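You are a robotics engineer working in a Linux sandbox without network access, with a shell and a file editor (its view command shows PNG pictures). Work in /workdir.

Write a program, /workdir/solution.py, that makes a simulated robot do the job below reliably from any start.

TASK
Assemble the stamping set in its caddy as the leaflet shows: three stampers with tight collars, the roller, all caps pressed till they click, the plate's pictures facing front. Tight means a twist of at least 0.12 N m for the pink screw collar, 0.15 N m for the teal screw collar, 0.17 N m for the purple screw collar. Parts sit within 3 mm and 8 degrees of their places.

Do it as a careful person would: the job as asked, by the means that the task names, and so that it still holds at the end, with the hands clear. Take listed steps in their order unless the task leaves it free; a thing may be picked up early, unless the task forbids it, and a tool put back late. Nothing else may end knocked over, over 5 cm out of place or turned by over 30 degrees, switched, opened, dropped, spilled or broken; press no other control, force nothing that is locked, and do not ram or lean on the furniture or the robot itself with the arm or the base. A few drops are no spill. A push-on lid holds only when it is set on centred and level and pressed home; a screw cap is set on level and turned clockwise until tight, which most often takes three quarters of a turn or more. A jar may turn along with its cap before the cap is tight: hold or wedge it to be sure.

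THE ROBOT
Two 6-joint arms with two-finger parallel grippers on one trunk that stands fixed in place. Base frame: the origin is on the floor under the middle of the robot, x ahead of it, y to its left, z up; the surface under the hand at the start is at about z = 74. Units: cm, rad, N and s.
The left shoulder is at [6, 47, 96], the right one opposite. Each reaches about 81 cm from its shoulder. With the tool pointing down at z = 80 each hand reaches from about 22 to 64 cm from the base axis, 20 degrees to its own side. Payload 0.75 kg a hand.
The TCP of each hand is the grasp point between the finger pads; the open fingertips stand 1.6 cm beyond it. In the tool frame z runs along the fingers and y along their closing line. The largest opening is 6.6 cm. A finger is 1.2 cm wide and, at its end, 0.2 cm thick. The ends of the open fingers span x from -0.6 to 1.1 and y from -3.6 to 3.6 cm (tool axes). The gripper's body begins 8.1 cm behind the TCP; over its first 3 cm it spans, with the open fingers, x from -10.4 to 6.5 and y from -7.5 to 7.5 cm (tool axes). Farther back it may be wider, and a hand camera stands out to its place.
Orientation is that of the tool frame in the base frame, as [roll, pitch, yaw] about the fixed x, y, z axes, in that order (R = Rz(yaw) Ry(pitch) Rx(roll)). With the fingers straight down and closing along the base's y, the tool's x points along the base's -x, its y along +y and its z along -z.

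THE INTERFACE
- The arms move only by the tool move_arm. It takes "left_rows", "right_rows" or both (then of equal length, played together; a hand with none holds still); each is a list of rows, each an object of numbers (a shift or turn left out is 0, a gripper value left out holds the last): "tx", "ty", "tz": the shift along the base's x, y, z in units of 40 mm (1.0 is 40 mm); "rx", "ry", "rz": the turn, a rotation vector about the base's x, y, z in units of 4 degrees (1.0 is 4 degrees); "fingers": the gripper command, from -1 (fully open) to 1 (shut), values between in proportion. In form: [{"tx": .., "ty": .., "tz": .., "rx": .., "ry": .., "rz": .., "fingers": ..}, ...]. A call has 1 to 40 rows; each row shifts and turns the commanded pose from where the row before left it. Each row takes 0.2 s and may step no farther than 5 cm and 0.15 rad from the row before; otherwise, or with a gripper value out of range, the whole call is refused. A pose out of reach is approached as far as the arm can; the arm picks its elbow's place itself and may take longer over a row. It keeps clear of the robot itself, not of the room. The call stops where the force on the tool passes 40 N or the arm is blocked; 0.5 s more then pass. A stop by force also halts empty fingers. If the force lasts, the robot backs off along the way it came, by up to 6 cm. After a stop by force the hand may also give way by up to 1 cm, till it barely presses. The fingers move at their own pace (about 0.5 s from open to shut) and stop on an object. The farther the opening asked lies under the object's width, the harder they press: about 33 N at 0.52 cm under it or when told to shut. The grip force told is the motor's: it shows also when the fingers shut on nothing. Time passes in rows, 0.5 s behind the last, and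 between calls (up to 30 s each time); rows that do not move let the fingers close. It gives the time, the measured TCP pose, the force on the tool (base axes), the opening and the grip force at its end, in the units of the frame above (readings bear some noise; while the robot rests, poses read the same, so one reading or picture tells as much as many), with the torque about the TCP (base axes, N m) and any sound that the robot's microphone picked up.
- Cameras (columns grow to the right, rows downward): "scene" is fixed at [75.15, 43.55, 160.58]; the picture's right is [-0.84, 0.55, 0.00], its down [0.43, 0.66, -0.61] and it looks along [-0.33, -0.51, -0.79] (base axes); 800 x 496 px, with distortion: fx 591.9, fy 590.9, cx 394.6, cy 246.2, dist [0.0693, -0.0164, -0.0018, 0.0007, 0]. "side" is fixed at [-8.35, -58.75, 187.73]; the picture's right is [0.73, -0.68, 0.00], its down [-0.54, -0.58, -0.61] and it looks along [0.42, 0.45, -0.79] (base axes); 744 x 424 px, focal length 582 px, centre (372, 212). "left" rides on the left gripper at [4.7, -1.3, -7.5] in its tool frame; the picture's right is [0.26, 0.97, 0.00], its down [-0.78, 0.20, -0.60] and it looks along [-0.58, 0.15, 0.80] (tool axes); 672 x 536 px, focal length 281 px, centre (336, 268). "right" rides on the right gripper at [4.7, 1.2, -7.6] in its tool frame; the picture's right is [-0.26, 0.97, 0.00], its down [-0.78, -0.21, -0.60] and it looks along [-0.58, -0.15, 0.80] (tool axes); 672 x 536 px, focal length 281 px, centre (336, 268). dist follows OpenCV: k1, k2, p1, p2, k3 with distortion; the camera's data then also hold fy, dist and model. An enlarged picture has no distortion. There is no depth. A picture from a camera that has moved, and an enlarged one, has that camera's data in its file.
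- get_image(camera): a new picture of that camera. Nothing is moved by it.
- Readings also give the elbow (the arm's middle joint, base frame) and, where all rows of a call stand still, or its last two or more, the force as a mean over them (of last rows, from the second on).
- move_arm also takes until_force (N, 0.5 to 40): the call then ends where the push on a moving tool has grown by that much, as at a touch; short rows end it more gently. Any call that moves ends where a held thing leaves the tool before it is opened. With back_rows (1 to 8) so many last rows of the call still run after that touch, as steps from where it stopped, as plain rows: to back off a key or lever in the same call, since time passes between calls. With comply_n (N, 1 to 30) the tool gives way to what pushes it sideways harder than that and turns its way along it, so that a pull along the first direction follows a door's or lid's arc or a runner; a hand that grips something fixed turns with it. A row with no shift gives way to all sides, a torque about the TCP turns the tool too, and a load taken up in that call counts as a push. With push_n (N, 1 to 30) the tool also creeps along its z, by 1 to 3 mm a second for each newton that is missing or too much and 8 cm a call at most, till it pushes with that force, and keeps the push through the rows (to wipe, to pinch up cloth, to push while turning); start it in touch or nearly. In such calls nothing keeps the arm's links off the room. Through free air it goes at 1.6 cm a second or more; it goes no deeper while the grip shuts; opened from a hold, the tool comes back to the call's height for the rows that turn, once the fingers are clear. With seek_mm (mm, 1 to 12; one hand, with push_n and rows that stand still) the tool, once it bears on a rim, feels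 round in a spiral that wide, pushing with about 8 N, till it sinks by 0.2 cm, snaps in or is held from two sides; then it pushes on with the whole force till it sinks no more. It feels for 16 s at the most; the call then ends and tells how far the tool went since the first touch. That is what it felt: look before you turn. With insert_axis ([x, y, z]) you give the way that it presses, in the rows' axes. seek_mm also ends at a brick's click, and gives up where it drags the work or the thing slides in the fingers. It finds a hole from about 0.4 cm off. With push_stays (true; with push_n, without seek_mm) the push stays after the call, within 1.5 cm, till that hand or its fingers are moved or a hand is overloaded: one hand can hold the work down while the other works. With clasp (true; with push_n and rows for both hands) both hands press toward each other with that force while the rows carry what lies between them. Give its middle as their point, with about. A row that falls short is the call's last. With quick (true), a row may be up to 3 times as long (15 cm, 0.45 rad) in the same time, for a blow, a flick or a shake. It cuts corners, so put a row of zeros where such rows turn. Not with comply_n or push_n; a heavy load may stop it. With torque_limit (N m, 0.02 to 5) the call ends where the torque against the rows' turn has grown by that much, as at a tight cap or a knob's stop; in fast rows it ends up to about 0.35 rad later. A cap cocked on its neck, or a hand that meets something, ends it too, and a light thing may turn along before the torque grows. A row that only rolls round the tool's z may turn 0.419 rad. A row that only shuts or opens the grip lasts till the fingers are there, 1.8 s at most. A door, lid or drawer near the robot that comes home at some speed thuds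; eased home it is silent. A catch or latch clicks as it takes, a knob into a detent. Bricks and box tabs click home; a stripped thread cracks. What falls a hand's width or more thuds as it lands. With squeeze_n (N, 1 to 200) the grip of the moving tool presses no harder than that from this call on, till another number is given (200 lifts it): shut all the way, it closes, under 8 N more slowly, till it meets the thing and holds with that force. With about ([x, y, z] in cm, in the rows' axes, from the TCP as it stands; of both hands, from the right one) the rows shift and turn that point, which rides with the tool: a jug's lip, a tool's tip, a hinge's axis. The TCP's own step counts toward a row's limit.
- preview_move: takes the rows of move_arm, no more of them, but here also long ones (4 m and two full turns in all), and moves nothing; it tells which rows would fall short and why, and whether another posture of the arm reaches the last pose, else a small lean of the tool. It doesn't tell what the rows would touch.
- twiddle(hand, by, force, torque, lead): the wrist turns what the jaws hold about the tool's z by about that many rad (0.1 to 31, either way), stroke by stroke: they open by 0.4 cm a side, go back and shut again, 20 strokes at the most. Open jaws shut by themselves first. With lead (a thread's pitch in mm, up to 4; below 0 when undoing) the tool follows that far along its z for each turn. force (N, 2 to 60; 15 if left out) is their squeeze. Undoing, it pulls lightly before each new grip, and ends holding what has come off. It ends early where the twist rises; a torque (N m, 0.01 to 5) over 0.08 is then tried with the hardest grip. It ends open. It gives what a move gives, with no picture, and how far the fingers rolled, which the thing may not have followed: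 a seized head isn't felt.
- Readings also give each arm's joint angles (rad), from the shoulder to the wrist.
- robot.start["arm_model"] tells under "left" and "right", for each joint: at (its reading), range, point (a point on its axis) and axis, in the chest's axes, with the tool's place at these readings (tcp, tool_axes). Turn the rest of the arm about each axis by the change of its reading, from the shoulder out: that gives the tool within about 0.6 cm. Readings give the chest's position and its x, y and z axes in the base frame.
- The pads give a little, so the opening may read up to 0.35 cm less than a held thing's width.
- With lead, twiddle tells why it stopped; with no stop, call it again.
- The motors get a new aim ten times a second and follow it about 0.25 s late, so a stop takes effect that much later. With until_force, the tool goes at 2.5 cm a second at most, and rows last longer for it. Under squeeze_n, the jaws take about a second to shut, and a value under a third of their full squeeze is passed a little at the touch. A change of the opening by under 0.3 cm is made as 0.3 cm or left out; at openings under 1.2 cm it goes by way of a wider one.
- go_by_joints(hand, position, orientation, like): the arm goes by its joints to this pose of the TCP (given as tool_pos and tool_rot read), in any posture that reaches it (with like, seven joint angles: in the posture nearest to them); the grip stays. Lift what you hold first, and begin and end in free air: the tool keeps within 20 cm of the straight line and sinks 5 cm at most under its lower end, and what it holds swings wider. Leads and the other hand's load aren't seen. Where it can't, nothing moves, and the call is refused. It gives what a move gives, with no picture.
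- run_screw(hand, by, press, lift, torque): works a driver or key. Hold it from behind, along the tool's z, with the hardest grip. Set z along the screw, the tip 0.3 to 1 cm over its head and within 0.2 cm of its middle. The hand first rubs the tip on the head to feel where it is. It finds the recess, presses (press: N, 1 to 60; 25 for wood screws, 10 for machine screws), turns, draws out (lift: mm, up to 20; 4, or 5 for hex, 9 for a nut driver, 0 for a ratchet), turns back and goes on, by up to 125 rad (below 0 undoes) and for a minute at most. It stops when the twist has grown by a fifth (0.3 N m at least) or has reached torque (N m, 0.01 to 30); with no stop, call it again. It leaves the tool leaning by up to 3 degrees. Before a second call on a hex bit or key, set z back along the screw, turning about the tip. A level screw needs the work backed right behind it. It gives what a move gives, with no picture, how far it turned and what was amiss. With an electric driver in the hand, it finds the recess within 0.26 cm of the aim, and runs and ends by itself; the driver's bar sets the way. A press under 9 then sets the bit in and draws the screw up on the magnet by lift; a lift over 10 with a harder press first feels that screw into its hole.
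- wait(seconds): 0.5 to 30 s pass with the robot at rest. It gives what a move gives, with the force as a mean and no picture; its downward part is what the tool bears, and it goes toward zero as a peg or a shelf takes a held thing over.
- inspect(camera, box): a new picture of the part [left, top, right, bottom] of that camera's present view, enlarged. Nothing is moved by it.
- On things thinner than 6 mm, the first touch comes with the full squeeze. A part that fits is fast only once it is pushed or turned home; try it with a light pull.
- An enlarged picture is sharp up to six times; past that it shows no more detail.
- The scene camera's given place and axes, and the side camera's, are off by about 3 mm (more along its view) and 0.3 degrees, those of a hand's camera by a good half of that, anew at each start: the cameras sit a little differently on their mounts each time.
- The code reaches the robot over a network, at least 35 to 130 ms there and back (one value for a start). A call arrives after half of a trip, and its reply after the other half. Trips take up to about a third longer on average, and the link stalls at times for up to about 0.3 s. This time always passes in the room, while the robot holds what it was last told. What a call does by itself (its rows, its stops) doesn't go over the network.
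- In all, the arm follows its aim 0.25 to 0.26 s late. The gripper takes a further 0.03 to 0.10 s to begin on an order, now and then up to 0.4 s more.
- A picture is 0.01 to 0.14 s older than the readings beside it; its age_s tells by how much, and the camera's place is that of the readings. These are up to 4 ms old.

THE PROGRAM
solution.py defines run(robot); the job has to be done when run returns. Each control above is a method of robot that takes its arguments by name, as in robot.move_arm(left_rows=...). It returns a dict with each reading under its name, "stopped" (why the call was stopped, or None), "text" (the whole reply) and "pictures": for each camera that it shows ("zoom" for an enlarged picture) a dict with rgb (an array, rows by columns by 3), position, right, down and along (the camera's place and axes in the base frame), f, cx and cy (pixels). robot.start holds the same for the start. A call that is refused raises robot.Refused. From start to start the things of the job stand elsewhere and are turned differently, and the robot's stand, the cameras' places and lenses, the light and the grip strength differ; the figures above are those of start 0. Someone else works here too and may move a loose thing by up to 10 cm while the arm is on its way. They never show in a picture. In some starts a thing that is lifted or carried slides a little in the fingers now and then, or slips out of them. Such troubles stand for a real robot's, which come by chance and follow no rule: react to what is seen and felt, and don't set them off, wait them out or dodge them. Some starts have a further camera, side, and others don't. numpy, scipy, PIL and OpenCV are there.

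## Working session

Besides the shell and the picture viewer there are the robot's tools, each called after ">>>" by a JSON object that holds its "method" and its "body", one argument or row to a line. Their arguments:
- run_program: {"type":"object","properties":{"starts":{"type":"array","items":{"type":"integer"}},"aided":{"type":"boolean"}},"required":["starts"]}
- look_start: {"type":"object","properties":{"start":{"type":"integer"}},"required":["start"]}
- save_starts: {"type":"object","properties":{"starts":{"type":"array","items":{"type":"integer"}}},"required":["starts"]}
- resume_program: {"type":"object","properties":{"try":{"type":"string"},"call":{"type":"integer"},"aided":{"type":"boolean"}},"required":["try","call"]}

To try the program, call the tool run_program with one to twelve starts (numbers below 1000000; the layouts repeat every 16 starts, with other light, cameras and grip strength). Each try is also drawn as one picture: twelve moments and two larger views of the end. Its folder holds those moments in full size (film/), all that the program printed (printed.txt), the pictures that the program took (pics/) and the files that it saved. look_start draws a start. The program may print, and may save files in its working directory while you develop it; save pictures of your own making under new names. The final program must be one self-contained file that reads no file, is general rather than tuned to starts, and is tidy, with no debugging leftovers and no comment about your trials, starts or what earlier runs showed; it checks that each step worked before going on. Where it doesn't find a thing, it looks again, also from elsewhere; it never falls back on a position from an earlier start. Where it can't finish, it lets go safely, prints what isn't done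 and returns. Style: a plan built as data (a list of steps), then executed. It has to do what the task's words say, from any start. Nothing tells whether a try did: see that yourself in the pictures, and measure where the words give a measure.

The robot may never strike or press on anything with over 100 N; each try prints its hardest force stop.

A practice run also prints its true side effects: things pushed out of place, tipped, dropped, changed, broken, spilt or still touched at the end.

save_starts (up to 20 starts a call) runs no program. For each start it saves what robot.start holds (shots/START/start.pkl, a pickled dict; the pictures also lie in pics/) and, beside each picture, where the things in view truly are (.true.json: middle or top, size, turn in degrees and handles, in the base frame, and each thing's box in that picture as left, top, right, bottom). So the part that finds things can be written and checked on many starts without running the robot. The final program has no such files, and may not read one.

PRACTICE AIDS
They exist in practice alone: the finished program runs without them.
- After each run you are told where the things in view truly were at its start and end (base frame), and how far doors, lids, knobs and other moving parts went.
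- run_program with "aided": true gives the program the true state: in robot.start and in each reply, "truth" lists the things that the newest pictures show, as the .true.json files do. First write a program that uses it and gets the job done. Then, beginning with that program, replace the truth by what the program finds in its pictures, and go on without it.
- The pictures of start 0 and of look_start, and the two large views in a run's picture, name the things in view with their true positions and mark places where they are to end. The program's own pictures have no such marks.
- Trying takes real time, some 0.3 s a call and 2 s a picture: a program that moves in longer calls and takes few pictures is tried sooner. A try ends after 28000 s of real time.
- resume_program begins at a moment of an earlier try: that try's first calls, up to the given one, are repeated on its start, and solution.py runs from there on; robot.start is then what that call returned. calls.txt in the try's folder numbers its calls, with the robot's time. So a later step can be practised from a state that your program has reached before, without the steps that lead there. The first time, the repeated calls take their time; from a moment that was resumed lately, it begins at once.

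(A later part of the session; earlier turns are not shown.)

```bash
cd /workdir; cat src/00* src/10_geometry.py src/20_arm.py
```

```text
"""Assembles the stamping set in its caddy.

Lengths are in cm, angles in rad, forces in N. A pose is a 4 x 4 matrix.
"""
import itertools
from dataclasses import dataclass, field

import cv2
import numpy as np
from scipy.spatial.transform import Rotation

# ---------------------------------------------------------------- geometry

X, Y, Z = np.eye(3)
DOWN = np.diag([-1.0, 1.0, -1.0, 1.0])
rad = np.radians
norm = np.linalg.norm
inv = np.linalg.inv


def unit(vector):
    return vector / np.maximum(norm(vector, axis=-1, keepdims=True), 1e-12)


def make_pose(position, rotation=np.eye(3)):
    position, rotation = np.asarray(position, float), np.asarray(rotation, float)
    pose = np.zeros(np.broadcast_shapes(position.shape[:-1], rotation.shape[:-2]) + (4, 4))
    pose[..., :3, :3], pose[..., :3, 3], pose[..., 3, 3] = rotation, position, 1.0
    return pose


def rotation_of(vector):
    vector = np.asarray(vector, float)
    return Rotation.from_rotvec(vector.reshape(-1, 3)).as_matrix().reshape(vector.shape + (3,))


def turn(axis, angle):
    """Pose that turns about an axis through the origin."""
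    return make_pose(np.zeros(3), rotation_of(np.asarray(angle, float)[..., None] * axis))


def shift(vector):
    return make_pose(vector)


def apply(pose, points):
    return points @ np.swapaxes(pose[..., :3, :3], -1, -2) + pose[..., None, :3, 3]


def nudge(pose, twist):
    """The pose shifted by twist[:3] and turned about its own origin by twist[3:]."""
    twist = np.asarray(twist, float)
    return make_pose(pose[..., :3, 3] + twist[..., :3], rotation_of(twist[..., 3:]) @ pose[..., :3, :3])


def twist_to(start, goal):
    """The twist that nudges start to goal."""
    change = goal[..., :3, :3] @ np.swapaxes(start[..., :3, :3], -1, -2)
    turned = Rotation.from_matrix(change.reshape(-1, 3, 3)).as_rotvec().reshape(change.shape[:-1])
    return np.concatenate([goal[..., :3, 3] - start[..., :3, 3], turned], -1)


def angle_between(a, b):
    return np.arccos(np.clip((unit(a) * unit(b)).sum(-1), -1, 1))


def heading(vector):
    return np.arctan2(vector[..., 1], vector[..., 0])


def compass(angle):
    """Level unit vectors with these headings."""
    return np.stack([np.cos(angle), np.sin(angle), np.zeros_like(angle)], -1)


def wrap(angle, period=2 * np.pi):
    return (angle + period / 2) % period - period / 2


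def set_upright(pose):
    """The rotation about the vertical that is nearest to the pose's."""
    return turn(Z, heading(pose[:3, 0]))[:3, :3]


def tool_frame(azimuth, tilt, roll=0.0):
    """Tool leaning by tilt from straight down, its fingers toward the azimuth."""
    return turn(Z, azimuth) @ turn(Y, -np.asarray(tilt)) @ DOWN @ turn(Z, roll)


class Trouble(Exception):
    """A step did not work out; the scene has to be looked at again."""


# ---------------------------------------------------------------- arm model

UPPER_ARM, FOREARM, HAND = np.hypot(30.0, 6.0), 30.0, 20.0
ELBOW_STRAIGHT = np.arctan2(6.0, 30.0)
WRIST_TO_TOOL = turn(Y, -np.pi / 2) @ DOWN
JOINT_LOW = np.array([-3.0, -1.75, ELBOW_STRAIGHT + 0.24, -2.0, 0.25, -2.9])
JOINT_HIGH = np.array([3.0, 1.19, 2.75, 2.0, 2.12, 2.9])
READ_JOINTS = [0, 1, 3, 4, 5, 6]
CALIBRATION_SPREAD = np.r_[0.02, 0.02, 0.02, 0.06, 0.03, 0.07, [0.004] * 6, [0.17] * 3, [0.003] * 3, 0.6, 0.6, 0.4]
UNMODELLED_SPREAD = np.r_[[0.07] * 3, [0.003] * 3]


def chain(q):
    """Elbow, wrist and tool pose, all from the shoulder, at these joint angles."""
    yaw = turn(Z, q[..., 0])
    elbow = (yaw @ turn(Y, q[..., 1] + ELBOW_STRAIGHT - np.pi / 2))[..., :3, 0] * UPPER_ARM
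    forearm = yaw @ turn(Y, q[..., 1] + q[..., 2] - np.pi / 2)
    wrist = elbow + forearm[..., :3, 0] * FOREARM
    tool = forearm @ turn(X, q[..., 3]) @ turn(Y, q[..., 4]) @ turn(X, q[..., 5]) @ WRIST_TO_TOOL
    tool[..., :3, 3] = wrist + tool[..., :3, 2] * HAND
    return elbow, wrist, tool


def joints_of(tool):
    """Joint angles for a tool pose from the shoulder; out of reach, the elbow is straight."""
    wrist = tool[..., :3, 3] - tool[..., :3, 2] * HAND
    stretch = ((wrist ** 2).sum(-1) - UPPER_ARM ** 2 - FOREARM ** 2) / (2 * UPPER_ARM * FOREARM)
    bend = np.arccos(np.clip(stretch, -1, 1))
    rise = (np.arctan2(wrist[..., 2], norm(wrist[..., :2], axis=-1))
            + np.arctan2(FOREARM * np.sin(bend), UPPER_ARM + FOREARM * np.cos(bend)))
    waist, shoulder, elbow = heading(wrist), np.pi / 2 - ELBOW_STRAIGHT - rise, bend + ELBOW_STRAIGHT
    forearm = turn(Z, waist) @ turn(Y, shoulder + elbow - np.pi / 2)
    rest = np.swapaxes(forearm, -1, -2) @ tool @ WRIST_TO_TOOL.T
    return np.stack([waist, shoulder, elbow, np.arctan2(rest[..., 1, 0], -rest[..., 2, 0]),
                     np.arccos(np.clip(rest[..., 0, 0], -1, 1)),
                     np.arctan2(rest[..., 0, 1], rest[..., 0, 2])], -1)


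def jacobian(q):
    step = 1e-5
    return twist_to(chain(q)[2], chain(q + step * np.eye(6))[2]).T / step


def gravity_torque(q):
    """Rough torque (N m) of the arm's own weight at each joint."""
    def energy(angles):
        elbow, wrist, tool = chain(angles)
        return 0.0981 * (0.85 * elbow[..., 2] + 1.45 * wrist[..., 2] + 8 * tool[..., 2, 2])
    step = 1e-4
    return (energy(q)[..., None] - energy(q[..., None, :] + step * np.eye(6))) / step


def lifted(q, angle):
    """Joint angles with the wrist raised about the shoulder by this angle and the tool turned as before."""
    tool = chain(q)[2]
    tool[..., :3, 3] += chain(q - angle * np.eye(6)[1])[1] - chain(q)[1]
    return np.clip(joints_of(tool), JOINT_LOW - 0.08, JOINT_HIGH + 0.025)


def within_limits(q):
    return ((q >= JOINT_LOW) & (q <= JOINT_HIGH)).all(-1)


class ArmModel:
    """Where a hand and its camera truly are, learnt from pictures of the caddy.

    The calibration holds the joints' zero errors, their give under the arm's weight,
    the camera's error on its mount and a shift of the whole arm.
    """

    def __init__(self, shoulder, mount):
        self.shoulder, self.mount = shoulder, mount
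        self.calibration = np.zeros(len(CALIBRATION_SPREAD))
        self.covariance = np.diag(CALIBRATION_SPREAD ** 2)
        self.sightings = []

    def as_read(self, q):
        return shift(self.shoulder) @ chain(q)[2]

    def joints_as_read(self, pose):
        return joints_of(shift(-self.shoulder) @ pose)

    def tool(self, q, calibration=None):
        c = self.calibration if calibration is None else calibration
        true_q = q + c[..., :6] + c[..., 6:12] * gravity_torque(q)
        return shift(self.shoulder + c[..., 18:]) @ chain(true_q)[2]

    def camera_on_tool(self, calibration=None):
        return nudge(self.mount, (self.calibration if calibration is None else calibration)[..., 12:18])

    def solve(self, pose):
        c = self.calibration
        true_q = joints_of(shift(-self.shoulder - c[18:]) @ pose)
        q = true_q - c[:6] - c[6:12] * gravity_torque(true_q - c[:6])
        q[..., 2] = np.where(true_q[..., 2] > ELBOW_STRAIGHT + 0.05, q[..., 2], 0.0)
        return q

    def camera(self, q):
        """Camera poses at joint angles q, and their slopes with the calibration."""
        step = 1e-5
        trials = self.calibration + step * np.eye(len(self.calibration) + 1, len(self.calibration), -1)
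        poses = self.tool(q[..., None, :], trials) @ self.camera_on_tool(trials)
        slopes = twist_to(poses[..., :1, :, :], poses[..., 1:, :, :]) / step
        return poses[..., 0, :, :], np.swapaxes(slopes, -1, -2)

    def predict(self, q):
        """Camera pose at q and its covariance."""
        pose, slopes = self.camera(q)
        return pose, slopes @ self.covariance @ slopes.T + np.diag(UNMODELLED_SPREAD ** 2)

    def learn(self, q, camera, information):
        """Takes in a measured camera pose and fits the calibration anew."""
        weight = information @ inv(np.eye(6) + np.diag(UNMODELLED_SPREAD ** 2) @ information)
        self.sightings.append((q, camera, weight))
        angles, cameras, weights = map(np.array, zip(*self.sightings))
        prior = np.diag(CALIBRATION_SPREAD ** -2.0)
        for step in range(3):
            poses, slopes = self.camera(angles)
            errors = twist_to(poses, cameras)
            misfit = np.einsum('ni,nij,nj->n', errors, weights, errors)
            trust = weights / (1 + (misfit / 30 if step else 0 * misfit))[:, None, None]
            self.covariance = inv(prior + np.einsum('nia,nij,njb->ab', slopes, trust, slopes, optimize=True))
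            pull = np.einsum('nia,nij,nj->a', slopes, trust, errors) - prior @ self.calibration
            self.calibration = self.calibration + self.covariance @ pull

cat: 'src/00*': No such file or directory
```

```bash
cd /workdir; cat src/30_view.py src/35_caddy.py
```

```text
# ---------------------------------------------------------------- pictures

# Hue and its spread in degrees, and the saturations between which a colour begins to count.
HUES = {'pink': (343, 22, 0.14, 0.3), 'teal': (183, 22, 0.2, 0.36), 'purple': (268, 20, 0.16, 0.3),
        'yellow': (46, 12, 0.44, 0.58), 'blue': (228, 14, 0.3, 0.48)}


def ramp(value, low, high):
    return np.clip((value - low) / (high - low), 0, 1)


def camera_of(picture):
    return make_pose(picture['position'], np.array([picture[k] for k in ('right', 'down', 'along')]).T)


def upright_pose(pose):
    """The pose with its axes made exactly square."""
    return make_pose(pose[:3, 3], Rotation.from_matrix(pose[:3, :3]).as_matrix())


class Image:
    """Pixels and the feature maps made from them.

    Fineness is in pixels per cm; clear marks the usable pixels; zones number the backgrounds.
    """

    def __init__(self, rgb, fineness=None):
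        self.rgb, self.fineness, self.maps = rgb, fineness, {}
        self.clear = np.ones(rgb.shape[:2], np.uint8)
        self.zones = np.zeros_like(self.clear)

    def feature(self, name):
        if name not in self.maps:
            self.maps[name] = self.compute(name).astype(np.float32)
        return self.maps[name]

    def compute(self, name):
        if name == 'smooth':
            return cv2.GaussianBlur(self.rgb.astype(np.float32), (0, 0), 0.8)
        smooth = self.feature('smooth')
        if name == 'hsv':
            return cv2.cvtColor(smooth / 255, cv2.COLOR_RGB2HSV)
        if name == 'light':
            return np.log(smooth.mean(2) + 15)
        if name == 'warmth':
            return np.log((smooth[..., 0] + 15) / (smooth[..., 2] + 15))
        hue, saturation, value = np.moveaxis(self.feature('hsv'), 2, 0)
        if name == 'saturation':
            return saturation
        if name == 'pale':
            return self.paleness() * ramp(saturation, 0.4, 0.28)
        middle, width, pale, full = HUES[name]
        fitting = ramp(np.abs(wrap(hue - middle, 360)), 1.4 * width, 0.8 * width)
        return fitting * ramp(saturation, pale, full) * ramp(saturation * value, 0.02, 0.05)

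    def paleness(self):
        """How much whiter each pixel is than any background that may lie behind it."""
        result = np.ones(self.clear.shape, np.float32)
        margin = np.ones((2 * int(0.25 * self.fineness) + 3,) * 2, np.uint8)
        for zone in np.unique(self.zones):
            inside = (self.zones == zone) & (self.clear > 0)
            if inside.sum() > self.fineness ** 2:
                filled = np.where(inside[..., None], self.rgb, np.median(self.rgb[inside], 0).astype(np.uint8))
                behind = cv2.medianBlur(filled, min(int(4.5 * self.fineness) * 2 + 1, 255))
                red, _, blue = np.moveaxis(np.log((self.feature('smooth') + 15) / (behind + 15.0)), 2, 0)
                whiter = ramp(np.maximum(blue, 1.6 * (blue - red) + 0.3 * np.minimum(red, 0)), 0.03, 0.2)
                near = cv2.dilate((self.zones == zone).astype(np.uint8), margin) > 0
                result[near] = np.minimum(result, whiter)[near]
        return result

    def evidence(self, colour):
        """How much each pixel looks like a part of this colour, the glints on it included."""
        likeness = self.feature(colour)
        if colour in ('pale', 'blue'):
            return likeness
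        if (colour, 'glints') not in self.maps:
            light, glints = self.feature('light'), np.zeros_like(likeness)
            for outline in cv2.findContours((likeness > 0.5).astype(np.uint8), cv2.RETR_EXTERNAL, cv2.CHAIN_APPROX_SIMPLE)[0]:
                if len(outline) > 8:
                    hull = cv2.fillConvexPoly(np.zeros_like(self.clear), cv2.convexHull(outline), 1) > 0
                    usual = np.median(light[hull & (likeness > 0.5)])
                    glints[hull] = ramp(light[hull], usual + 0.2, usual + 0.5) * ramp(self.feature('warmth')[hull], 0.25, 0.12)
            self.maps[colour, 'glints'] = np.maximum(likeness, 0.8 * glints)
        return self.maps[colour, 'glints']


class View(Image):
    """A picture and the pose of its camera."""

    def __init__(self, picture, pose):
        self.pose, rgb = pose, picture['rgb']
        self.focal = np.array([picture['f'], picture.get('fy', picture['f'])])
        self.centre = np.array([picture['cx'], picture['cy']]) - 0.5
        if 'dist' in picture:
            matrix = np.array([[self.focal[0], 0, self.centre[0]], [0, self.focal[1], self.centre[1]], [0, 0, 1]])
            rgb = cv2.undistort(rgb, matrix, np.asarray(picture['dist'], float))
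        super().__init__(rgb)

    def crop(self, point, half, fineness):
        """The view straight toward a point, out to half cm from it, at no more than this fineness."""
        along = unit(point - self.eye)
        right = unit(np.cross(self.pose[:3, 1], along))
        axes, distance = np.c_[right, np.cross(along, right), along], norm(point - self.eye)
        native = self.scale(point)
        fineness = min(fineness, max(native, 8.0))
        size, focal = 2 * int(half * fineness), fineness * distance
        grid = np.dstack([*(np.indices((size, size))[::-1] - (size - 1) / 2) / focal, np.ones((size, size))])
        pixels = self.project(self.eye + grid @ axes.T * distance)
        rgb = cv2.GaussianBlur(self.rgb, (0, 0), 0.4 * native / fineness) if native > 1.3 * fineness else self.rgb
        crop = View({'rgb': self.sample(rgb, pixels), 'f': focal, 'cx': size / 2, 'cy': size / 2}, make_pose(self.eye, axes))
        crop.fineness = fineness
        crop.clear = (self.sample(self.clear.astype(np.float32), pixels) > 0.99).astype(np.uint8)
        return crop

    @property
    def eye(self):
        return self.pose[:3, 3]

    def local(self, points):
        return (points - self.eye) @ self.pose[:3, :3]

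    def project(self, points):
        local = self.local(points)
        return local[..., :2] / np.maximum(local[..., 2:], 0.3) * self.focal + self.centre

    def scale(self, point):
        """Pixels per cm at this point."""
        return self.focal[0] / max(self.local(point)[2], 1.0)

    def on_level(self, pixels, height):
        rays = np.concatenate([(pixels - self.centre) / self.focal, np.ones_like(pixels[..., :1])], -1)
        rays = rays @ self.pose[:3, :3].T
        return self.eye + rays * (height - self.eye[2]) / np.minimum(rays[..., 2:], -1e-3)

    @staticmethod
    def sample(image, pixels):
        flat = np.clip(pixels, -1e4, 1e4).astype(np.float32).reshape(-1, pixels.shape[-2], 2)
        values = cv2.remap(image, flat, None, cv2.INTER_LINEAR)
        return values.reshape(pixels.shape[:-1] + image.shape[2:])

    def hide(self, points, margin, mask=None, value=0):
        """Blanks the convex body with these corners, and margin pixels round it."""
        local = self.local(points)
        ahead, behind = local[local[:, 2] >= 0.5], local[local[:, 2] < 0.5]
        if not len(ahead):
            return
        share = (ahead[:, None, 2:] - 0.5) / (ahead[:, None, 2:] - behind[None, :, 2:])
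        local = np.r_[ahead, (ahead[:, None] + share * (behind[None] - ahead[:, None])).reshape(-1, 3)]
        hull = cv2.convexHull(np.round(local[:, :2] / local[:, 2:] * self.focal + self.centre).astype(np.int32))
        mask = self.clear if mask is None else mask
        cv2.fillConvexPoly(mask, hull, value)
        cv2.polylines(mask, [hull], True, value, max(1, int(2 * margin)))


@dataclass
class Edges:
    """Points on a model's edges, the outward normals in the picture and what to look for there."""
    points: np.ndarray
    normals: np.ndarray
    style: np.ndarray
    colour: str = ''


OUTLINE, CREASE, DARKER, WARMER = range(4)


def edge_strength(view, edges, pixels):
    """How much each place along each normal (at half-pixel steps) looks like the edge sought."""
    def fall(values, gap):
        padded = np.pad(values, [(0, 0), (gap, gap)] + [(0, 0)] * (values.ndim - 2), 'edge')
        return padded[:, :-2 * gap], padded[:, 2 * gap:]

    if not edges.colour:
        darker = np.subtract(*fall(view.sample(view.feature('light'), pixels), 2))
        warmer = -np.subtract(*fall(view.sample(view.feature('warmth'), pixels), 2))
        return np.where(edges.style[:, None] == DARKER, darker, warmer)
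    inner, outer = fall(view.sample(view.feature('smooth'), pixels), 2)
    contrast = norm(inner - outer, axis=-1) / (0.5 * norm(inner + outer, axis=-1) + 50)
    on_outline = edges.style[:, None] == OUTLINE
    if edges.colour == 'pale':
        bluer = (inner - outer)[..., 2] / (0.5 * (inner + outer)[..., 2] + 30)
        greyer = -np.subtract(*fall(view.sample(view.feature('saturation'), pixels), 2))
        return np.where(on_outline, 1.5 * (np.maximum(bluer, 0) + np.maximum(greyer, 0)), contrast)
    inside, outside = fall(view.sample(view.feature(edges.colour), pixels), 5)
    return contrast * np.where(on_outline, inside * (1 - 0.85 * outside), np.maximum(inside, outside))


def find_edges(view, edges, reach, clear):
    """Distances (pixels) along the normals to the picture's edges, and which were found and in view."""
    steps = np.arange(-np.ceil(reach) - 2.5, np.ceil(reach) + 2.6, 0.5)
    middles = view.project(edges.points)
    pixels = middles[:, None] + steps[:, None] * edges.normals[:, None]
    usable = view.sample(clear, pixels) > 0
    strength = edge_strength(view, edges, pixels)
    peaks = (strength >= np.roll(strength, 1, 1)) & (strength >= np.roll(strength, -1, 1))
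    peaks &= (np.abs(steps) <= reach) & np.roll(usable, 3, 1) & np.roll(usable, -3, 1)
    best = np.clip(np.argmax(strength * peaks * np.exp(-0.7 * (steps / reach) ** 2), 1), 1, len(steps) - 2)
    rows = np.arange(len(best))
    before, peak, after = (strength[rows, best + k] for k in (-1, 0, 1))
    offsets = steps[best] + 0.25 * np.clip((before - after) / np.minimum(before - 2 * peak + after, -1e-6), -1, 1)
    middle = len(steps) // 2
    in_view = usable[:, middle - 3] & usable[:, middle + 3] & (view.local(edges.points)[:, 2] > 2)
    return offsets, in_view & peaks[rows, best] & (peak > 0.025), in_view


@dataclass
class Fit:
    pose: np.ndarray
    information: np.ndarray
    support: float
    count: int


def fit_edges(views, model, pose, freedom, reaches, pivot=None, masks=None):
    """Fits a pose to the edges in the views.

    model(view, pose) gives the edges; freedom is the 6 x n matrix whose columns are the
    twists about the pivot, one standard deviation long, by which the pose may be off.
    """
    pivot = pose[:3, 3] if pivot is None else pivot
    start, amounts = shift(-pivot) @ pose, np.zeros(freedom.shape[1])
    masks = masks or [view.clear for view in views]
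    information, support, count = np.zeros((6, 6)), 0.0, 0
    for reach in reaches:
        slopes, offsets, count = [np.zeros((0, 6))], [np.zeros(0)], 0
        for view, clear in zip(views, masks):
            edges = model(view, pose)
            if not len(edges.points):
                continue
            offset, found, in_view = find_edges(view, edges, reach, clear)
            local, normals = view.local(edges.points[found]), edges.normals[found] * view.focal
            along = np.c_[normals, -(normals * local[:, :2]).sum(1) / local[:, 2]] / local[:, 2:]
            along = along @ view.pose[:3, :3].T
            slopes.append(np.c_[along, np.cross(edges.points[found] - pivot - freedom[:3] @ amounts, along)])
            offsets.append(offset[found])
            count += in_view.sum()
        slopes, offsets = np.concatenate(slopes), np.concatenate(offsets)
        design, change, width = slopes @ freedom, np.zeros_like(amounts), max(0.3 * reach, 0.6)
        weights = np.ones(len(offsets))
        for spread in (2 * width, width, width, width):
            weights = 1 / (1 + ((offsets - design @ change) / spread) ** 2) ** 2 / (2 * width) ** 2
            normal = design.T @ (design * weights[:, None]) + np.eye(len(amounts))
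            change = np.linalg.solve(normal, design.T @ (weights * offsets) - amounts)
        amounts = amounts + change
        twist = freedom @ amounts
        pose = make_pose(pivot + twist[:3], rotation_of(twist[3:])) @ start
        information = slopes.T @ (slopes * weights[:, None])
        support = (np.abs(offsets - design @ change) < 0.6 * reach).sum() / max(count, 1)
    return Fit(pose, information, support, count)


def best_placing(view, feature, points, signs, place, spread, tries=1500, rounds=5):
    """Searches by sampling for the placing at which a pattern of signs best matches a feature map.

    place(amounts) gives the poses of the pattern's points for rows of amounts.
    """
    random = np.random.default_rng(0)
    image = np.dstack([cv2.GaussianBlur(feature, (0, 0), 1.5), view.clear.astype(np.float32)])
    middle, scatter, best, score = np.zeros(len(spread)), np.diag(spread), None, -1.0
    for _ in range(rounds):
        amounts = middle + random.standard_normal((tries, len(spread))) @ scatter.T
        amounts[0] = middle if best is None else best
        values, seen = np.moveaxis(view.sample(image, view.project(apply(place(amounts), points))), -1, 0)
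        total = seen.sum(1, keepdims=True) + 1e-6
        values = values - (values * seen).sum(1, keepdims=True) / total
        pattern = signs - (signs * seen).sum(1, keepdims=True) / total
        scores = (values * pattern * seen).sum(1) / np.sqrt(
            (values ** 2 * seen).sum(1) * (pattern ** 2 * seen).sum(1) + 1.0)
        scores *= np.minimum(total[:, 0] / (0.35 * len(points)), 1)
        elite = amounts[np.argsort(-scores)[:25]]
        best, score = elite[0], scores.max()
        middle = elite[:5].mean(0)
        scatter = np.linalg.cholesky(np.cov(elite.T) + np.diag((0.02 * spread) ** 2))
    return best, score


# ---------------------------------------------------------------- the caddy and its board
# The caddy's frame lies in the middle of its top, x away from the robot.

CADDY_HALF, CADDY_HEIGHT, CHAMFER = np.array([5.31, 13.21]), 2.4, 0.23
BOARD_MIDDLE, BOARD_HALF, BOARD_HEIGHT = np.array([-5.0, 0.0]), np.array([14.9, 31.4]), 0.8
SOCKETS = {'pink': (-1.9, 10.3), 'teal': (-1.9, 3.9), 'purple': (-1.9, -3.3), 'yellow': (-1.9, -10.3)}
SOCKET_SIZES = {'pink': 1.11, 'teal': 1.51, 'purple': 1.91, 'yellow': 0.885}
SLOT_MIDDLE, SLOT_HALF = np.array([3.7, 0.5]), np.array([0.15, 3.05])
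TABLE_HEIGHT = 74.0


def side_points(middle, normal, distance, half_length, count):
    """Points along a straight side, each with that side's normal."""
    places = np.linspace(-half_length, half_length, count)[:, None] * np.cross(Z, normal)
    return np.c_[np.r_[middle, 0] + normal * distance + places, np.tile(normal, (count, 1))]


def rectangle_points(middle, half, corner, spacing):
    sides = []
    for axis, sign in itertools.product((0, 1), (-1, 1)):
        length = half[1 - axis] - corner
        if length > 0:
            sides.append(side_points(middle, sign * np.eye(3)[axis], half[axis], length, int(2 * length / spacing) + 2))
    return np.concatenate(sides)


def caddy_rim():
    """Points on the edges of the caddy's top, and the walls' outward normals."""
    holes = [rectangle_points(SLOT_MIDDLE, SLOT_HALF, 0.3, 0.7)]
    for colour, middle in SOCKETS.items():
        size = SOCKET_SIZES[colour]
        sides, half, count = (14, 0.0, 1) if colour == 'yellow' else (6, 0.42 * size, 4)
        holes += [side_points(middle, normal, size, half, count)
                  for normal in compass(np.arange(sides) * 2 * np.pi / sides)]
    rim = np.r_[rectangle_points((0, 0), CADDY_HALF, 1.4, 0.6), np.concatenate(holes) * [1, 1, 1, -1, -1, -1]]
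    return rim[:, :3], rim[:, 3:]


CADDY_RIM = caddy_rim()
BOARD_RIM = np.split(rectangle_points(BOARD_MIDDLE, BOARD_HALF, 1.4, 1.2), 2, 1)


def picture_normals(view, points, tangents, outward):
    """Unit normals in the picture of the edges through the points, on their outward side."""
    pixels = view.project(points)
    along = unit(view.project(points + 0.01 * tangents) - pixels)
    normals = along[:, ::-1] * [-1, 1]
    return normals * np.sign(((view.project(points + 0.01 * outward) - pixels) * normals).sum(1))[:, None]


def caddy_edges(view, pose):
    """The edges of the caddy and of the board under it."""
    eye = apply(inv(pose), view.eye[None])[0]
    points, walls = CADDY_RIM
    chamfer_seen = ((walls + Z) * (eye - points)).sum(1, keepdims=True) > 0
    top = points - CHAMFER * np.where(chamfer_seen, Z, walls)
    points, sides = BOARD_RIM
    side_seen = (sides * (eye - points)).sum(1, keepdims=True) > 0
    board = points - Z * (CADDY_HEIGHT + BOARD_HEIGHT / 2 * side_seen)
    points, outward = apply(pose, np.r_[top, board]), np.r_[walls, sides] @ pose[:3, :3].T
    style = np.r_[np.full(len(top), DARKER), np.full(len(board), WARMER)]
    return Edges(points, picture_normals(view, points, np.cross(Z, outward), outward), style)


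def caddy_pattern():
    """Points on the bright caddy (+1) and on the dark board and in the sockets (-1)."""
    top, board = rectangle_points((0, 0), CADDY_HALF, 1.0, 1.0), -CADDY_HEIGHT * Z
    bright = [top[:, :3] - top[:, 3:] * inset for inset in (0.5, 1.2)]
    dark = [top[:, :3] + top[:, 3:] * offset + board for offset in (2.2, 3.6)]
    ring = compass(np.arange(8) * np.pi / 4)
    for colour, middle in SOCKETS.items():
        bright.append(np.r_[middle, 0] + ring * (SOCKET_SIZES[colour] + 0.8))
        dark.append(np.r_[middle, 0] + ring * SOCKET_SIZES[colour] * 0.55)
    bright, dark = np.concatenate(bright), np.concatenate(dark)
    return np.r_[bright, dark], np.r_[np.ones(len(bright)), -np.ones(len(dark))]


CADDY_PATTERN = caddy_pattern()


def caddy_look(view):
    """High on the cream caddy, low on the grey board and on coloured things."""
    warmth = view.feature('warmth')
    return view.feature('light') + 2 * np.minimum(warmth, 0.15) - 2 * np.maximum(view.feature('saturation') - 0.25, 0)


def find_caddy(view):
    """The caddy's pose from a view of the whole table, or None."""
    height = TABLE_HEIGHT + BOARD_HEIGHT + CADDY_HEIGHT
    look, found = caddy_look(view), []
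    for x, y in itertools.product((36, 46, 56), (-22, -10, 2, 14)):
        def place(amounts):
            return shift(np.array([x, y, height]) + amounts * [1, 1, 0]) @ turn(Z, amounts[:, 2])
        amounts, score = best_placing(view, look, *CADDY_PATTERN, place, np.array([4, 4, 0.15]), 500, 4)
        found.append((score, place(amounts[None])[0]))
    score, pose = max(found, key=lambda item: item[0])
    fit = fit_edges([view], caddy_edges, pose, np.diag([1, 1, 0, 0, 0, 0.05]), (6, 4, 3, 2, 2))
    return fit.pose if score > 0.55 and fit.support > 0.35 else None


def register(view, caddy, covariance, mask=None):
    """Corrects the view's pose by the caddy's edges; gives the fit, or None if it is in doubt."""
    freedom = np.linalg.cholesky(covariance)
    doubt = view.focal[0] * np.sqrt(np.trace(covariance[3:, 3:])) + view.scale(caddy[:3, 3]) * np.sqrt(
        np.trace(covariance[:3, :3]))
    eye, camera = shift(view.eye), view.pose
    if doubt > 20:
        def place(amounts):
            return nudge(eye, amounts @ freedom.T) @ inv(eye) @ caddy
        amounts, score = best_placing(view, caddy_look(view), *CADDY_PATTERN, place, np.full(6, 1.2))
        if score < 0.6:
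            return None
        view.pose = caddy @ inv(place(amounts[None])[0]) @ camera
    reaches = [r for r in (14, 10, 7, 5) if r < 1.5 * doubt] + [4, 3, 2, 2]
    fit = fit_edges([view], caddy_edges, caddy, freedom, reaches, view.eye, None if mask is None else [mask])
    view.pose = caddy @ inv(fit.pose) @ view.pose
    surprise = norm(np.linalg.solve(freedom, twist_to(camera, view.pose)))
    if fit.count < 25 or fit.support < 0.4 or surprise > 7:
        view.pose = camera
        return None
    return fit


LEAFLET_HALF, LEAFLET_LEAN = 21.0, rad(30)


def leaflet_pattern():
    """Points on the white leaflet (+1) and on the table in front of it and beside it (-1)."""
    across, up = np.linspace(-1, 1, 30)[:, None] * Y, np.sin(LEAFLET_LEAN) * X + np.cos(LEAFLET_LEAN) * Z
    white = [across * (LEAFLET_HALF - 0.7) + up * height for height in (0.6, 1.5)]
    wood = [across * (LEAFLET_HALF + 3) - X * ahead for ahead in (0.6, 1.5)]
    for side, height in itertools.product((-Y, Y), (1, 2, 3, 4, 5)):
        white.append([side * (LEAFLET_HALF - inset) + up * height for inset in (0.7, 2.0)])
        wood.append([side * (LEAFLET_HALF + offset) + up * height for offset in (0.7, 2.0)])
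    white, wood = np.concatenate(white), np.concatenate(wood)
    return np.r_[white, wood], np.r_[np.ones(len(white)), -np.ones(len(wood))]


def find_leaflet(views, caddy):
    """The pose of the middle of the leaflet's lower edge, or None."""
    points, signs = leaflet_pattern()
    beyond = caddy @ shift([BOARD_MIDDLE[0] + BOARD_HALF[0] + 8, 0, -CADDY_HEIGHT - BOARD_HEIGHT])

    def place(amounts):
        return beyond @ shift(amounts * [1, 1, 0]) @ turn(Z, amounts[:, 2])

    found = []
    for view in views:
        amounts, score = best_placing(view, -10 * view.feature('saturation'), points, signs, place, np.array([3, 8, 0.15]))
        pose = place(amounts[None])[0]
        found.append((score * view.sample(view.clear, view.project(apply(pose, points))).mean() ** 0.5, pose))
    score, pose = max(found, key=lambda item: item[0])
    return pose if score > 0.5 else None
```

```bash
cd /workdir; cat src/40_parts.py src/45_scene.py
```

```text
# ---------------------------------------------------------------- the parts
# A part's frame lies in the middle of its underside, z along its axis.

RING_POINTS = 48


def ring(radius, height, count=RING_POINTS, phase=0.0):
    return radius * compass(phase + np.arange(count) * 2 * np.pi / count) + height * Z


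def frustum(low, low_radius, high, high_radius=None):
    return np.r_[ring(low_radius, low), ring(low_radius if high_radius is None else high_radius, high)]


@dataclass
class Grip:
    """Where the pads may close on a part, the width there and a dislike of it.

    The pads' middle may lie aside along the part's y, or stay short of its axis.
    """
    height: float
    width: float
    cost: float = 0.0
    aside: float = 0.0
    short: float = 0.0


@dataclass
class Shape:
    """A stack of convex pieces, from the bottom up.

    Rims (height, radius, which way they face) show inside its outline; rests are the tilts,
    in degrees, at which it stays put on a table; symmetry is the least spin that changes nothing.
    """
    kind: str
    colour: str
    height: float
    pieces: list
    rims: list
    grips: list
    rests: tuple
    symmetry: float = 0.0
    bore: float = 0.0

    def __post_init__(self):
        self.points = np.concatenate(self.pieces)
        self.radius = norm(self.points[:, :2], axis=1).max()
        self.middle, self.extent = Z * self.height / 2, np.hypot(self.radius, self.height / 2)
        self.spans = np.array([(p[:, 2].min(), p[:, 2].max(), norm(p[:, :2], axis=1).max()) for p in self.pieces])

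    def middle_at(self, pose):
        return pose[..., :3, 3] + pose[..., :3, 2] * self.height / 2

    def alike(self, first, second):
        """Whether two poses are much the same."""
        return norm(self.middle_at(first) - self.middle_at(second)) < 1.5 and first[:3, 2] @ second[:3, 2] > 0.9

    def carry_along(self, tool, before, after):
        """A tool pose moved with the part from one measurement to the next; spin about its axis does not count."""
        if self.kind == 'plate':
            return after @ inv(before) @ tool
        tilting = turn(unit(np.cross(before[:3, 2], after[:3, 2])), angle_between(before[:3, 2], after[:3, 2]))
        return shift(self.middle_at(after)) @ tilting @ shift(-self.middle_at(before)) @ tool

    def resting(self, spot, tilt, yaw):
        """The pose in which it rests on this spot with its top leaning toward the yaw."""
        leaning = turn(Z, yaw) @ turn(Y, tilt) @ shift(-self.middle)
        return shift(spot - apply(leaning, self.points)[:, 2].min() * Z) @ leaning


def barrel_shape(colour, radius):
    corner, waist = (radius - 0.2) / np.cos(np.pi / 6), radius - 0.31
    pieces = [np.r_[ring(corner, 0.07, 6, np.pi / 6), ring(corner, 1.57, 6, np.pi / 6)], frustum(1.57, waist, 2.8),
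              frustum(2.8, waist, 3.92, radius), frustum(3.92, radius, 5.1)]
    return Shape('barrel', colour, 5.2, pieces, [(5.1, radius - 0.195, 1)],
                 [Grip(4.4, 2 * radius), Grip(0.9, 2 * radius - 0.2, 4.0)], (0, 87, 180), np.pi / 3)


def jelly_shape(radius):
    body = radius - 0.2
    pieces = [frustum(0.08, radius, 0.79), frustum(0.79, body, 2.08), frustum(2.08, body, 2.33, 0.67 * body),
              frustum(2.33, 0.67 * body, 2.5, 0.1 * body)]
    return Shape('jelly', 'pale', 2.5, pieces, [(0.79, radius, 1), (0.79, body, 1)],
                 [Grip(1.8, 2 * body), Grip(1.6, 2 * body, 0.7, short=0.35)], (0, 99, 180))


def collar_shape(colour, radius):
    pieces = [frustum(0.01, radius, 1.11), frustum(1.11, radius - 0.505, 1.57)]
    return Shape('collar', colour, 1.6, pieces, [(1.57, radius - 0.795, 1), (0.01, radius - 0.28, -1)],
                 [Grip(0.95, 2 * radius), Grip(1.1, 2 * radius, 0.5), Grip(0.55, 2 * radius, 2.0, short=0.25)],
                 (0, 90, 180), bore=radius - 0.795)


def cap_shape(colour, radius, height, bore):
    body = np.r_[frustum(0.02, radius, height - 0.12), ring(radius - 0.13, height)]
    grips = [Grip(h, 2 * radius, 2 * abs(h - 0.65 * height)) for h in (1.05, 1.3)] + [Grip(0.45 * height, 2 * radius, 2.0, short=0.3)]
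    return Shape('cap', colour, height, [body], [(0.02, bore, -1)], grips, (0, 90, 180))


def plate_shape():
    corners = [ring(0.4, 0, 16)[:, [2, 0, 1]] + [x, y, z]
               for x, y, z in itertools.product((-0.1, 0.1), (-2.6, 2.6), (0.4, 5.6))]
    return Shape('plate', 'blue', 6.0, [np.concatenate(corners)], [],
                 [Grip(4.9, 0.2, 0.5, side) for side in (-0.8, 0.8)] + [Grip(5.0, 0.2, 1.0, side) for side in (-2.0, 2.0)],
                 (0,), 2 * np.pi)


def all_shapes():
    shapes = {}
    for colour, radius in (('pink', 1.3), ('teal', 1.7), ('purple', 2.1)):
        shapes[colour + ' barrel'] = barrel_shape(colour, radius)
        shapes[colour + ' jelly'] = jelly_shape(radius - 0.295)
        shapes[colour + ' collar'] = collar_shape(colour, radius + 0.32)
        shapes[colour + ' cap'] = cap_shape(colour, radius + 0.155, 1.97, radius - 0.1)
    handle = [np.r_[ring(0.75, 0.0), frustum(0.15, 0.895, 5.6)], frustum(5.6, 1.9, 5.9),
              np.r_[frustum(5.9, 0.795, 10.55), ring(0.6, 10.75)], frustum(10.75, 0.39, 11.56)]
    shapes['handle'] = Shape('handle', 'yellow', 11.6, handle, [],
                             [Grip(7.4, 1.6), Grip(8.6, 1.6, 0.5), Grip(3.4, 1.8, 1.0)], (0, 80, 103))
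    shapes['roll'] = Shape('roll', 'pale', 4.8, [frustum(0.02, 1.8, 4.78)], [(4.78, 0.95, 1), (0.02, 0.95, -1)],
                           [Grip(2.6, 3.6), Grip(3.6, 3.6, 0.4)], (0, 90), bore=0.95)
    shapes['end cap'] = cap_shape('yellow', 1.495, 1.2, 0.5)
    shapes['plate'] = plate_shape()
    return shapes


SHAPES = all_shapes()


def outlines(view, shape, pose):
    """Each piece's outline in the picture: its corners in space and in pixels."""
    result = []
    for piece in shape.pieces:
        points = apply(pose, piece)
        pixels = view.project(points)
        order = cv2.convexHull(pixels.astype(np.float32), returnPoints=False)[:, 0]
        result.append((points[order], pixels[order]))
    return result


def depth_inside(corners, pixels):
    """How far the pixels lie inside a convex outline."""
    inward = unit(np.roll(corners, -1, 0) - corners)[:, ::-1] * [-1, 1]
    return (pixels @ inward.T - (corners * inward).sum(1)).min(1)


def part_edges(shape, spacing=3.0):
    """The edge model of a part: its outline and the rims that face the camera."""
    def model(view, pose):
        hulls = outlines(view, shape, pose)
        eye_height = apply(inv(pose), view.eye[None])[0, 2]
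        step = max(spacing, view.scale(pose[:3, 3]) * 0.1)
        points, normals, style = [], [], []
        for index, (corners, pixels) in enumerate(hulls):
            sides = np.roll(pixels, -1, 0) - pixels
            run = np.r_[0, np.cumsum(norm(sides, axis=1))]
            places = np.arange(step / 2, run[-1], step)
            side = np.searchsorted(run, places) - 1
            share = ((places - run[side]) / (run[side + 1] - run[side]))[:, None]
            along = corners[side] * (1 - share) + np.roll(corners, -1, 0)[side] * share
            outward = unit(sides[side])[:, ::-1] * [1, -1]
            beside = view.project(along) + outward
            free = np.ones(len(side), bool)
            for other, (_, outline) in enumerate(hulls):
                if other != index:
                    free &= depth_inside(outline, beside) < -0.3
            points.append(along[free])
            normals.append(outward[free])
            style.append(np.full(free.sum(), OUTLINE))
        for height, radius, facing in shape.rims:
            if (eye_height - height) * facing > 0.3 * norm(view.eye - pose[:3, 3]):
                rim = apply(pose, ring(radius, height, 32))
                outward = rim - apply(pose, height * Z[None])
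                points.append(rim)
                normals.append(picture_normals(view, rim, np.cross(pose[:3, 2], outward), outward))
                style.append(np.full(len(rim), CREASE))
        return Edges(np.concatenate(points), np.concatenate(normals), np.concatenate(style), shape.colour)
    return model


# ---------------------------------------------------------------- the scene

# Fixtures in the caddy's frame: middle and half sizes.
BOARD_TOP = -CADDY_HEIGHT
CADDY_BOX = (np.array([0, 0, BOARD_TOP / 2]), np.r_[CADDY_HALF, CADDY_HEIGHT / 2])
BOARD_BOX = (np.r_[BOARD_MIDDLE, BOARD_TOP - BOARD_HEIGHT / 2], np.r_[BOARD_HALF, BOARD_HEIGHT / 2])
PLATE_HOLDER = (np.array([-16.1, -9.5, BOARD_TOP + 0.7]), np.array([1.2, 4.0, 0.7]))
HANDLE_BLOCK = (np.array([5.5, -27.5, BOARD_TOP + 1.0]), np.array([1.8, 1.8, 1.0]))
ROBOT_BENCH = (shift([0, 0, 60]), np.array([20.5, 100, 23.5]))
BOX_CORNERS = np.array(list(itertools.product((-1, 1), repeat=3)))


def outside_distance(excess):
    return norm(np.maximum(excess, 0), axis=-1) + np.minimum(excess.max(-1), 0)


def box_distance(pose, half, points):
    return outside_distance(np.abs((points - pose[:3, 3]) @ pose[:3, :3]) - half)


def shape_distance(shape, pose, points):
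    if shape.kind == 'plate':
        return box_distance(pose @ shift(shape.middle), np.abs(shape.points - shape.middle).max(0), points)
    local = (points - pose[:3, 3]) @ pose[:3, :3]
    out, up = norm(local[..., :2], axis=-1), local[..., 2]
    return np.min([outside_distance(np.stack([out - radius, np.maximum(low - up, up - high)], -1))
                   for low, high, radius in shape.spans], 0)


@dataclass(eq=False)
class Part:
    """A part, where it was last seen (None if lost) and how surely, and whether it is in its place."""
    name: str
    shape: Shape
    pose: np.ndarray = None
    score: float = 0.0
    placed: bool = False

    @property
    def middle(self):
        return self.shape.middle_at(self.pose)


class Scene:
    def __init__(self, caddy):
        self.caddy, self.leaflet = caddy, None
        self.parts = {name: Part(name, shape) for name, shape in SHAPES.items()}

    def fixture(self, box):
        return self.caddy @ shift(box[0]), box[1]

    def standing(self, but=()):
        return [part for part in self.parts.values() if part.pose is not None and part not in but]

    def inset(self, box, point):
        """How far a point lies inside a fixture, seen from above."""
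        pose, half = self.fixture(box)
        return (half - np.abs((point - pose[:3, 3]) @ pose[:3, :3]))[..., :2].min(-1)

    def ground(self, point):
        """The spot under a point on the caddy, the board or the table."""
        drop = (0.0 if self.inset(CADDY_BOX, point) > 0 else CADDY_HEIGHT if self.inset(BOARD_BOX, point) > 0
                else CADDY_HEIGHT + BOARD_HEIGHT)
        return np.r_[point[:2], self.caddy[2, 3] - drop]

    def leaflet_box(self):
        leaning = self.leaflet @ turn(Y, LEAFLET_LEAN) @ shift([0.5, 0, 15])
        return leaning, np.array([0.6, LEAFLET_HALF + 0.5, 15])

    def over_ground(self, points, stack=()):
        """Distances to the table, the board, the caddy and the parts of this stack."""
        distances = [points[..., 2] - self.caddy[2, 3] + CADDY_HEIGHT + BOARD_HEIGHT]
        distances += [box_distance(*self.fixture(box), points) for box in (CADDY_BOX, BOARD_BOX)]
        return np.min(distances + [shape_distance(part.shape, part.pose, points) for part in stack], 0)

    def to_obstacles(self, points, but=(), far=3.0):
        """Distances, up to far, to everything that stands on the ground."""
        distances = np.full(points.shape[:-1], far)
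        boxes = [self.fixture(PLATE_HOLDER), self.fixture(HANDLE_BLOCK), ROBOT_BENCH]
        for box in boxes + ([] if self.leaflet is None else [self.leaflet_box()]):
            distances = np.minimum(distances, box_distance(*box, points))
        for part in self.standing(but):
            near = ((points - part.middle) ** 2).sum(-1) < (part.shape.extent + far) ** 2
            distances[near] = np.minimum(distances[near], shape_distance(part.shape, part.pose, points[near]))
        return distances

    def cover(self, view, parts, margin, mask):
        for part in parts:
            for piece in part.shape.pieces:
                view.hide(apply(part.pose, piece), margin * view.scale(part.middle) + 1, mask)

    def cover_box(self, view, box, margin, mask, value=0):
        pose, half = box
        view.hide(apply(pose, BOX_CORNERS * (half + margin)), 0, mask, value)

    def mark_zones(self, view):
        """Numbers the things that lie behind the parts in a view."""
        boxes = [self.fixture(box) for box in (BOARD_BOX, PLATE_HOLDER, HANDLE_BLOCK, CADDY_BOX)]
        for zone, box in enumerate(([] if self.leaflet is None else [self.leaflet_box()]) + boxes, 1):
            self.cover_box(view, box, 0, view.zones, zone)
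```

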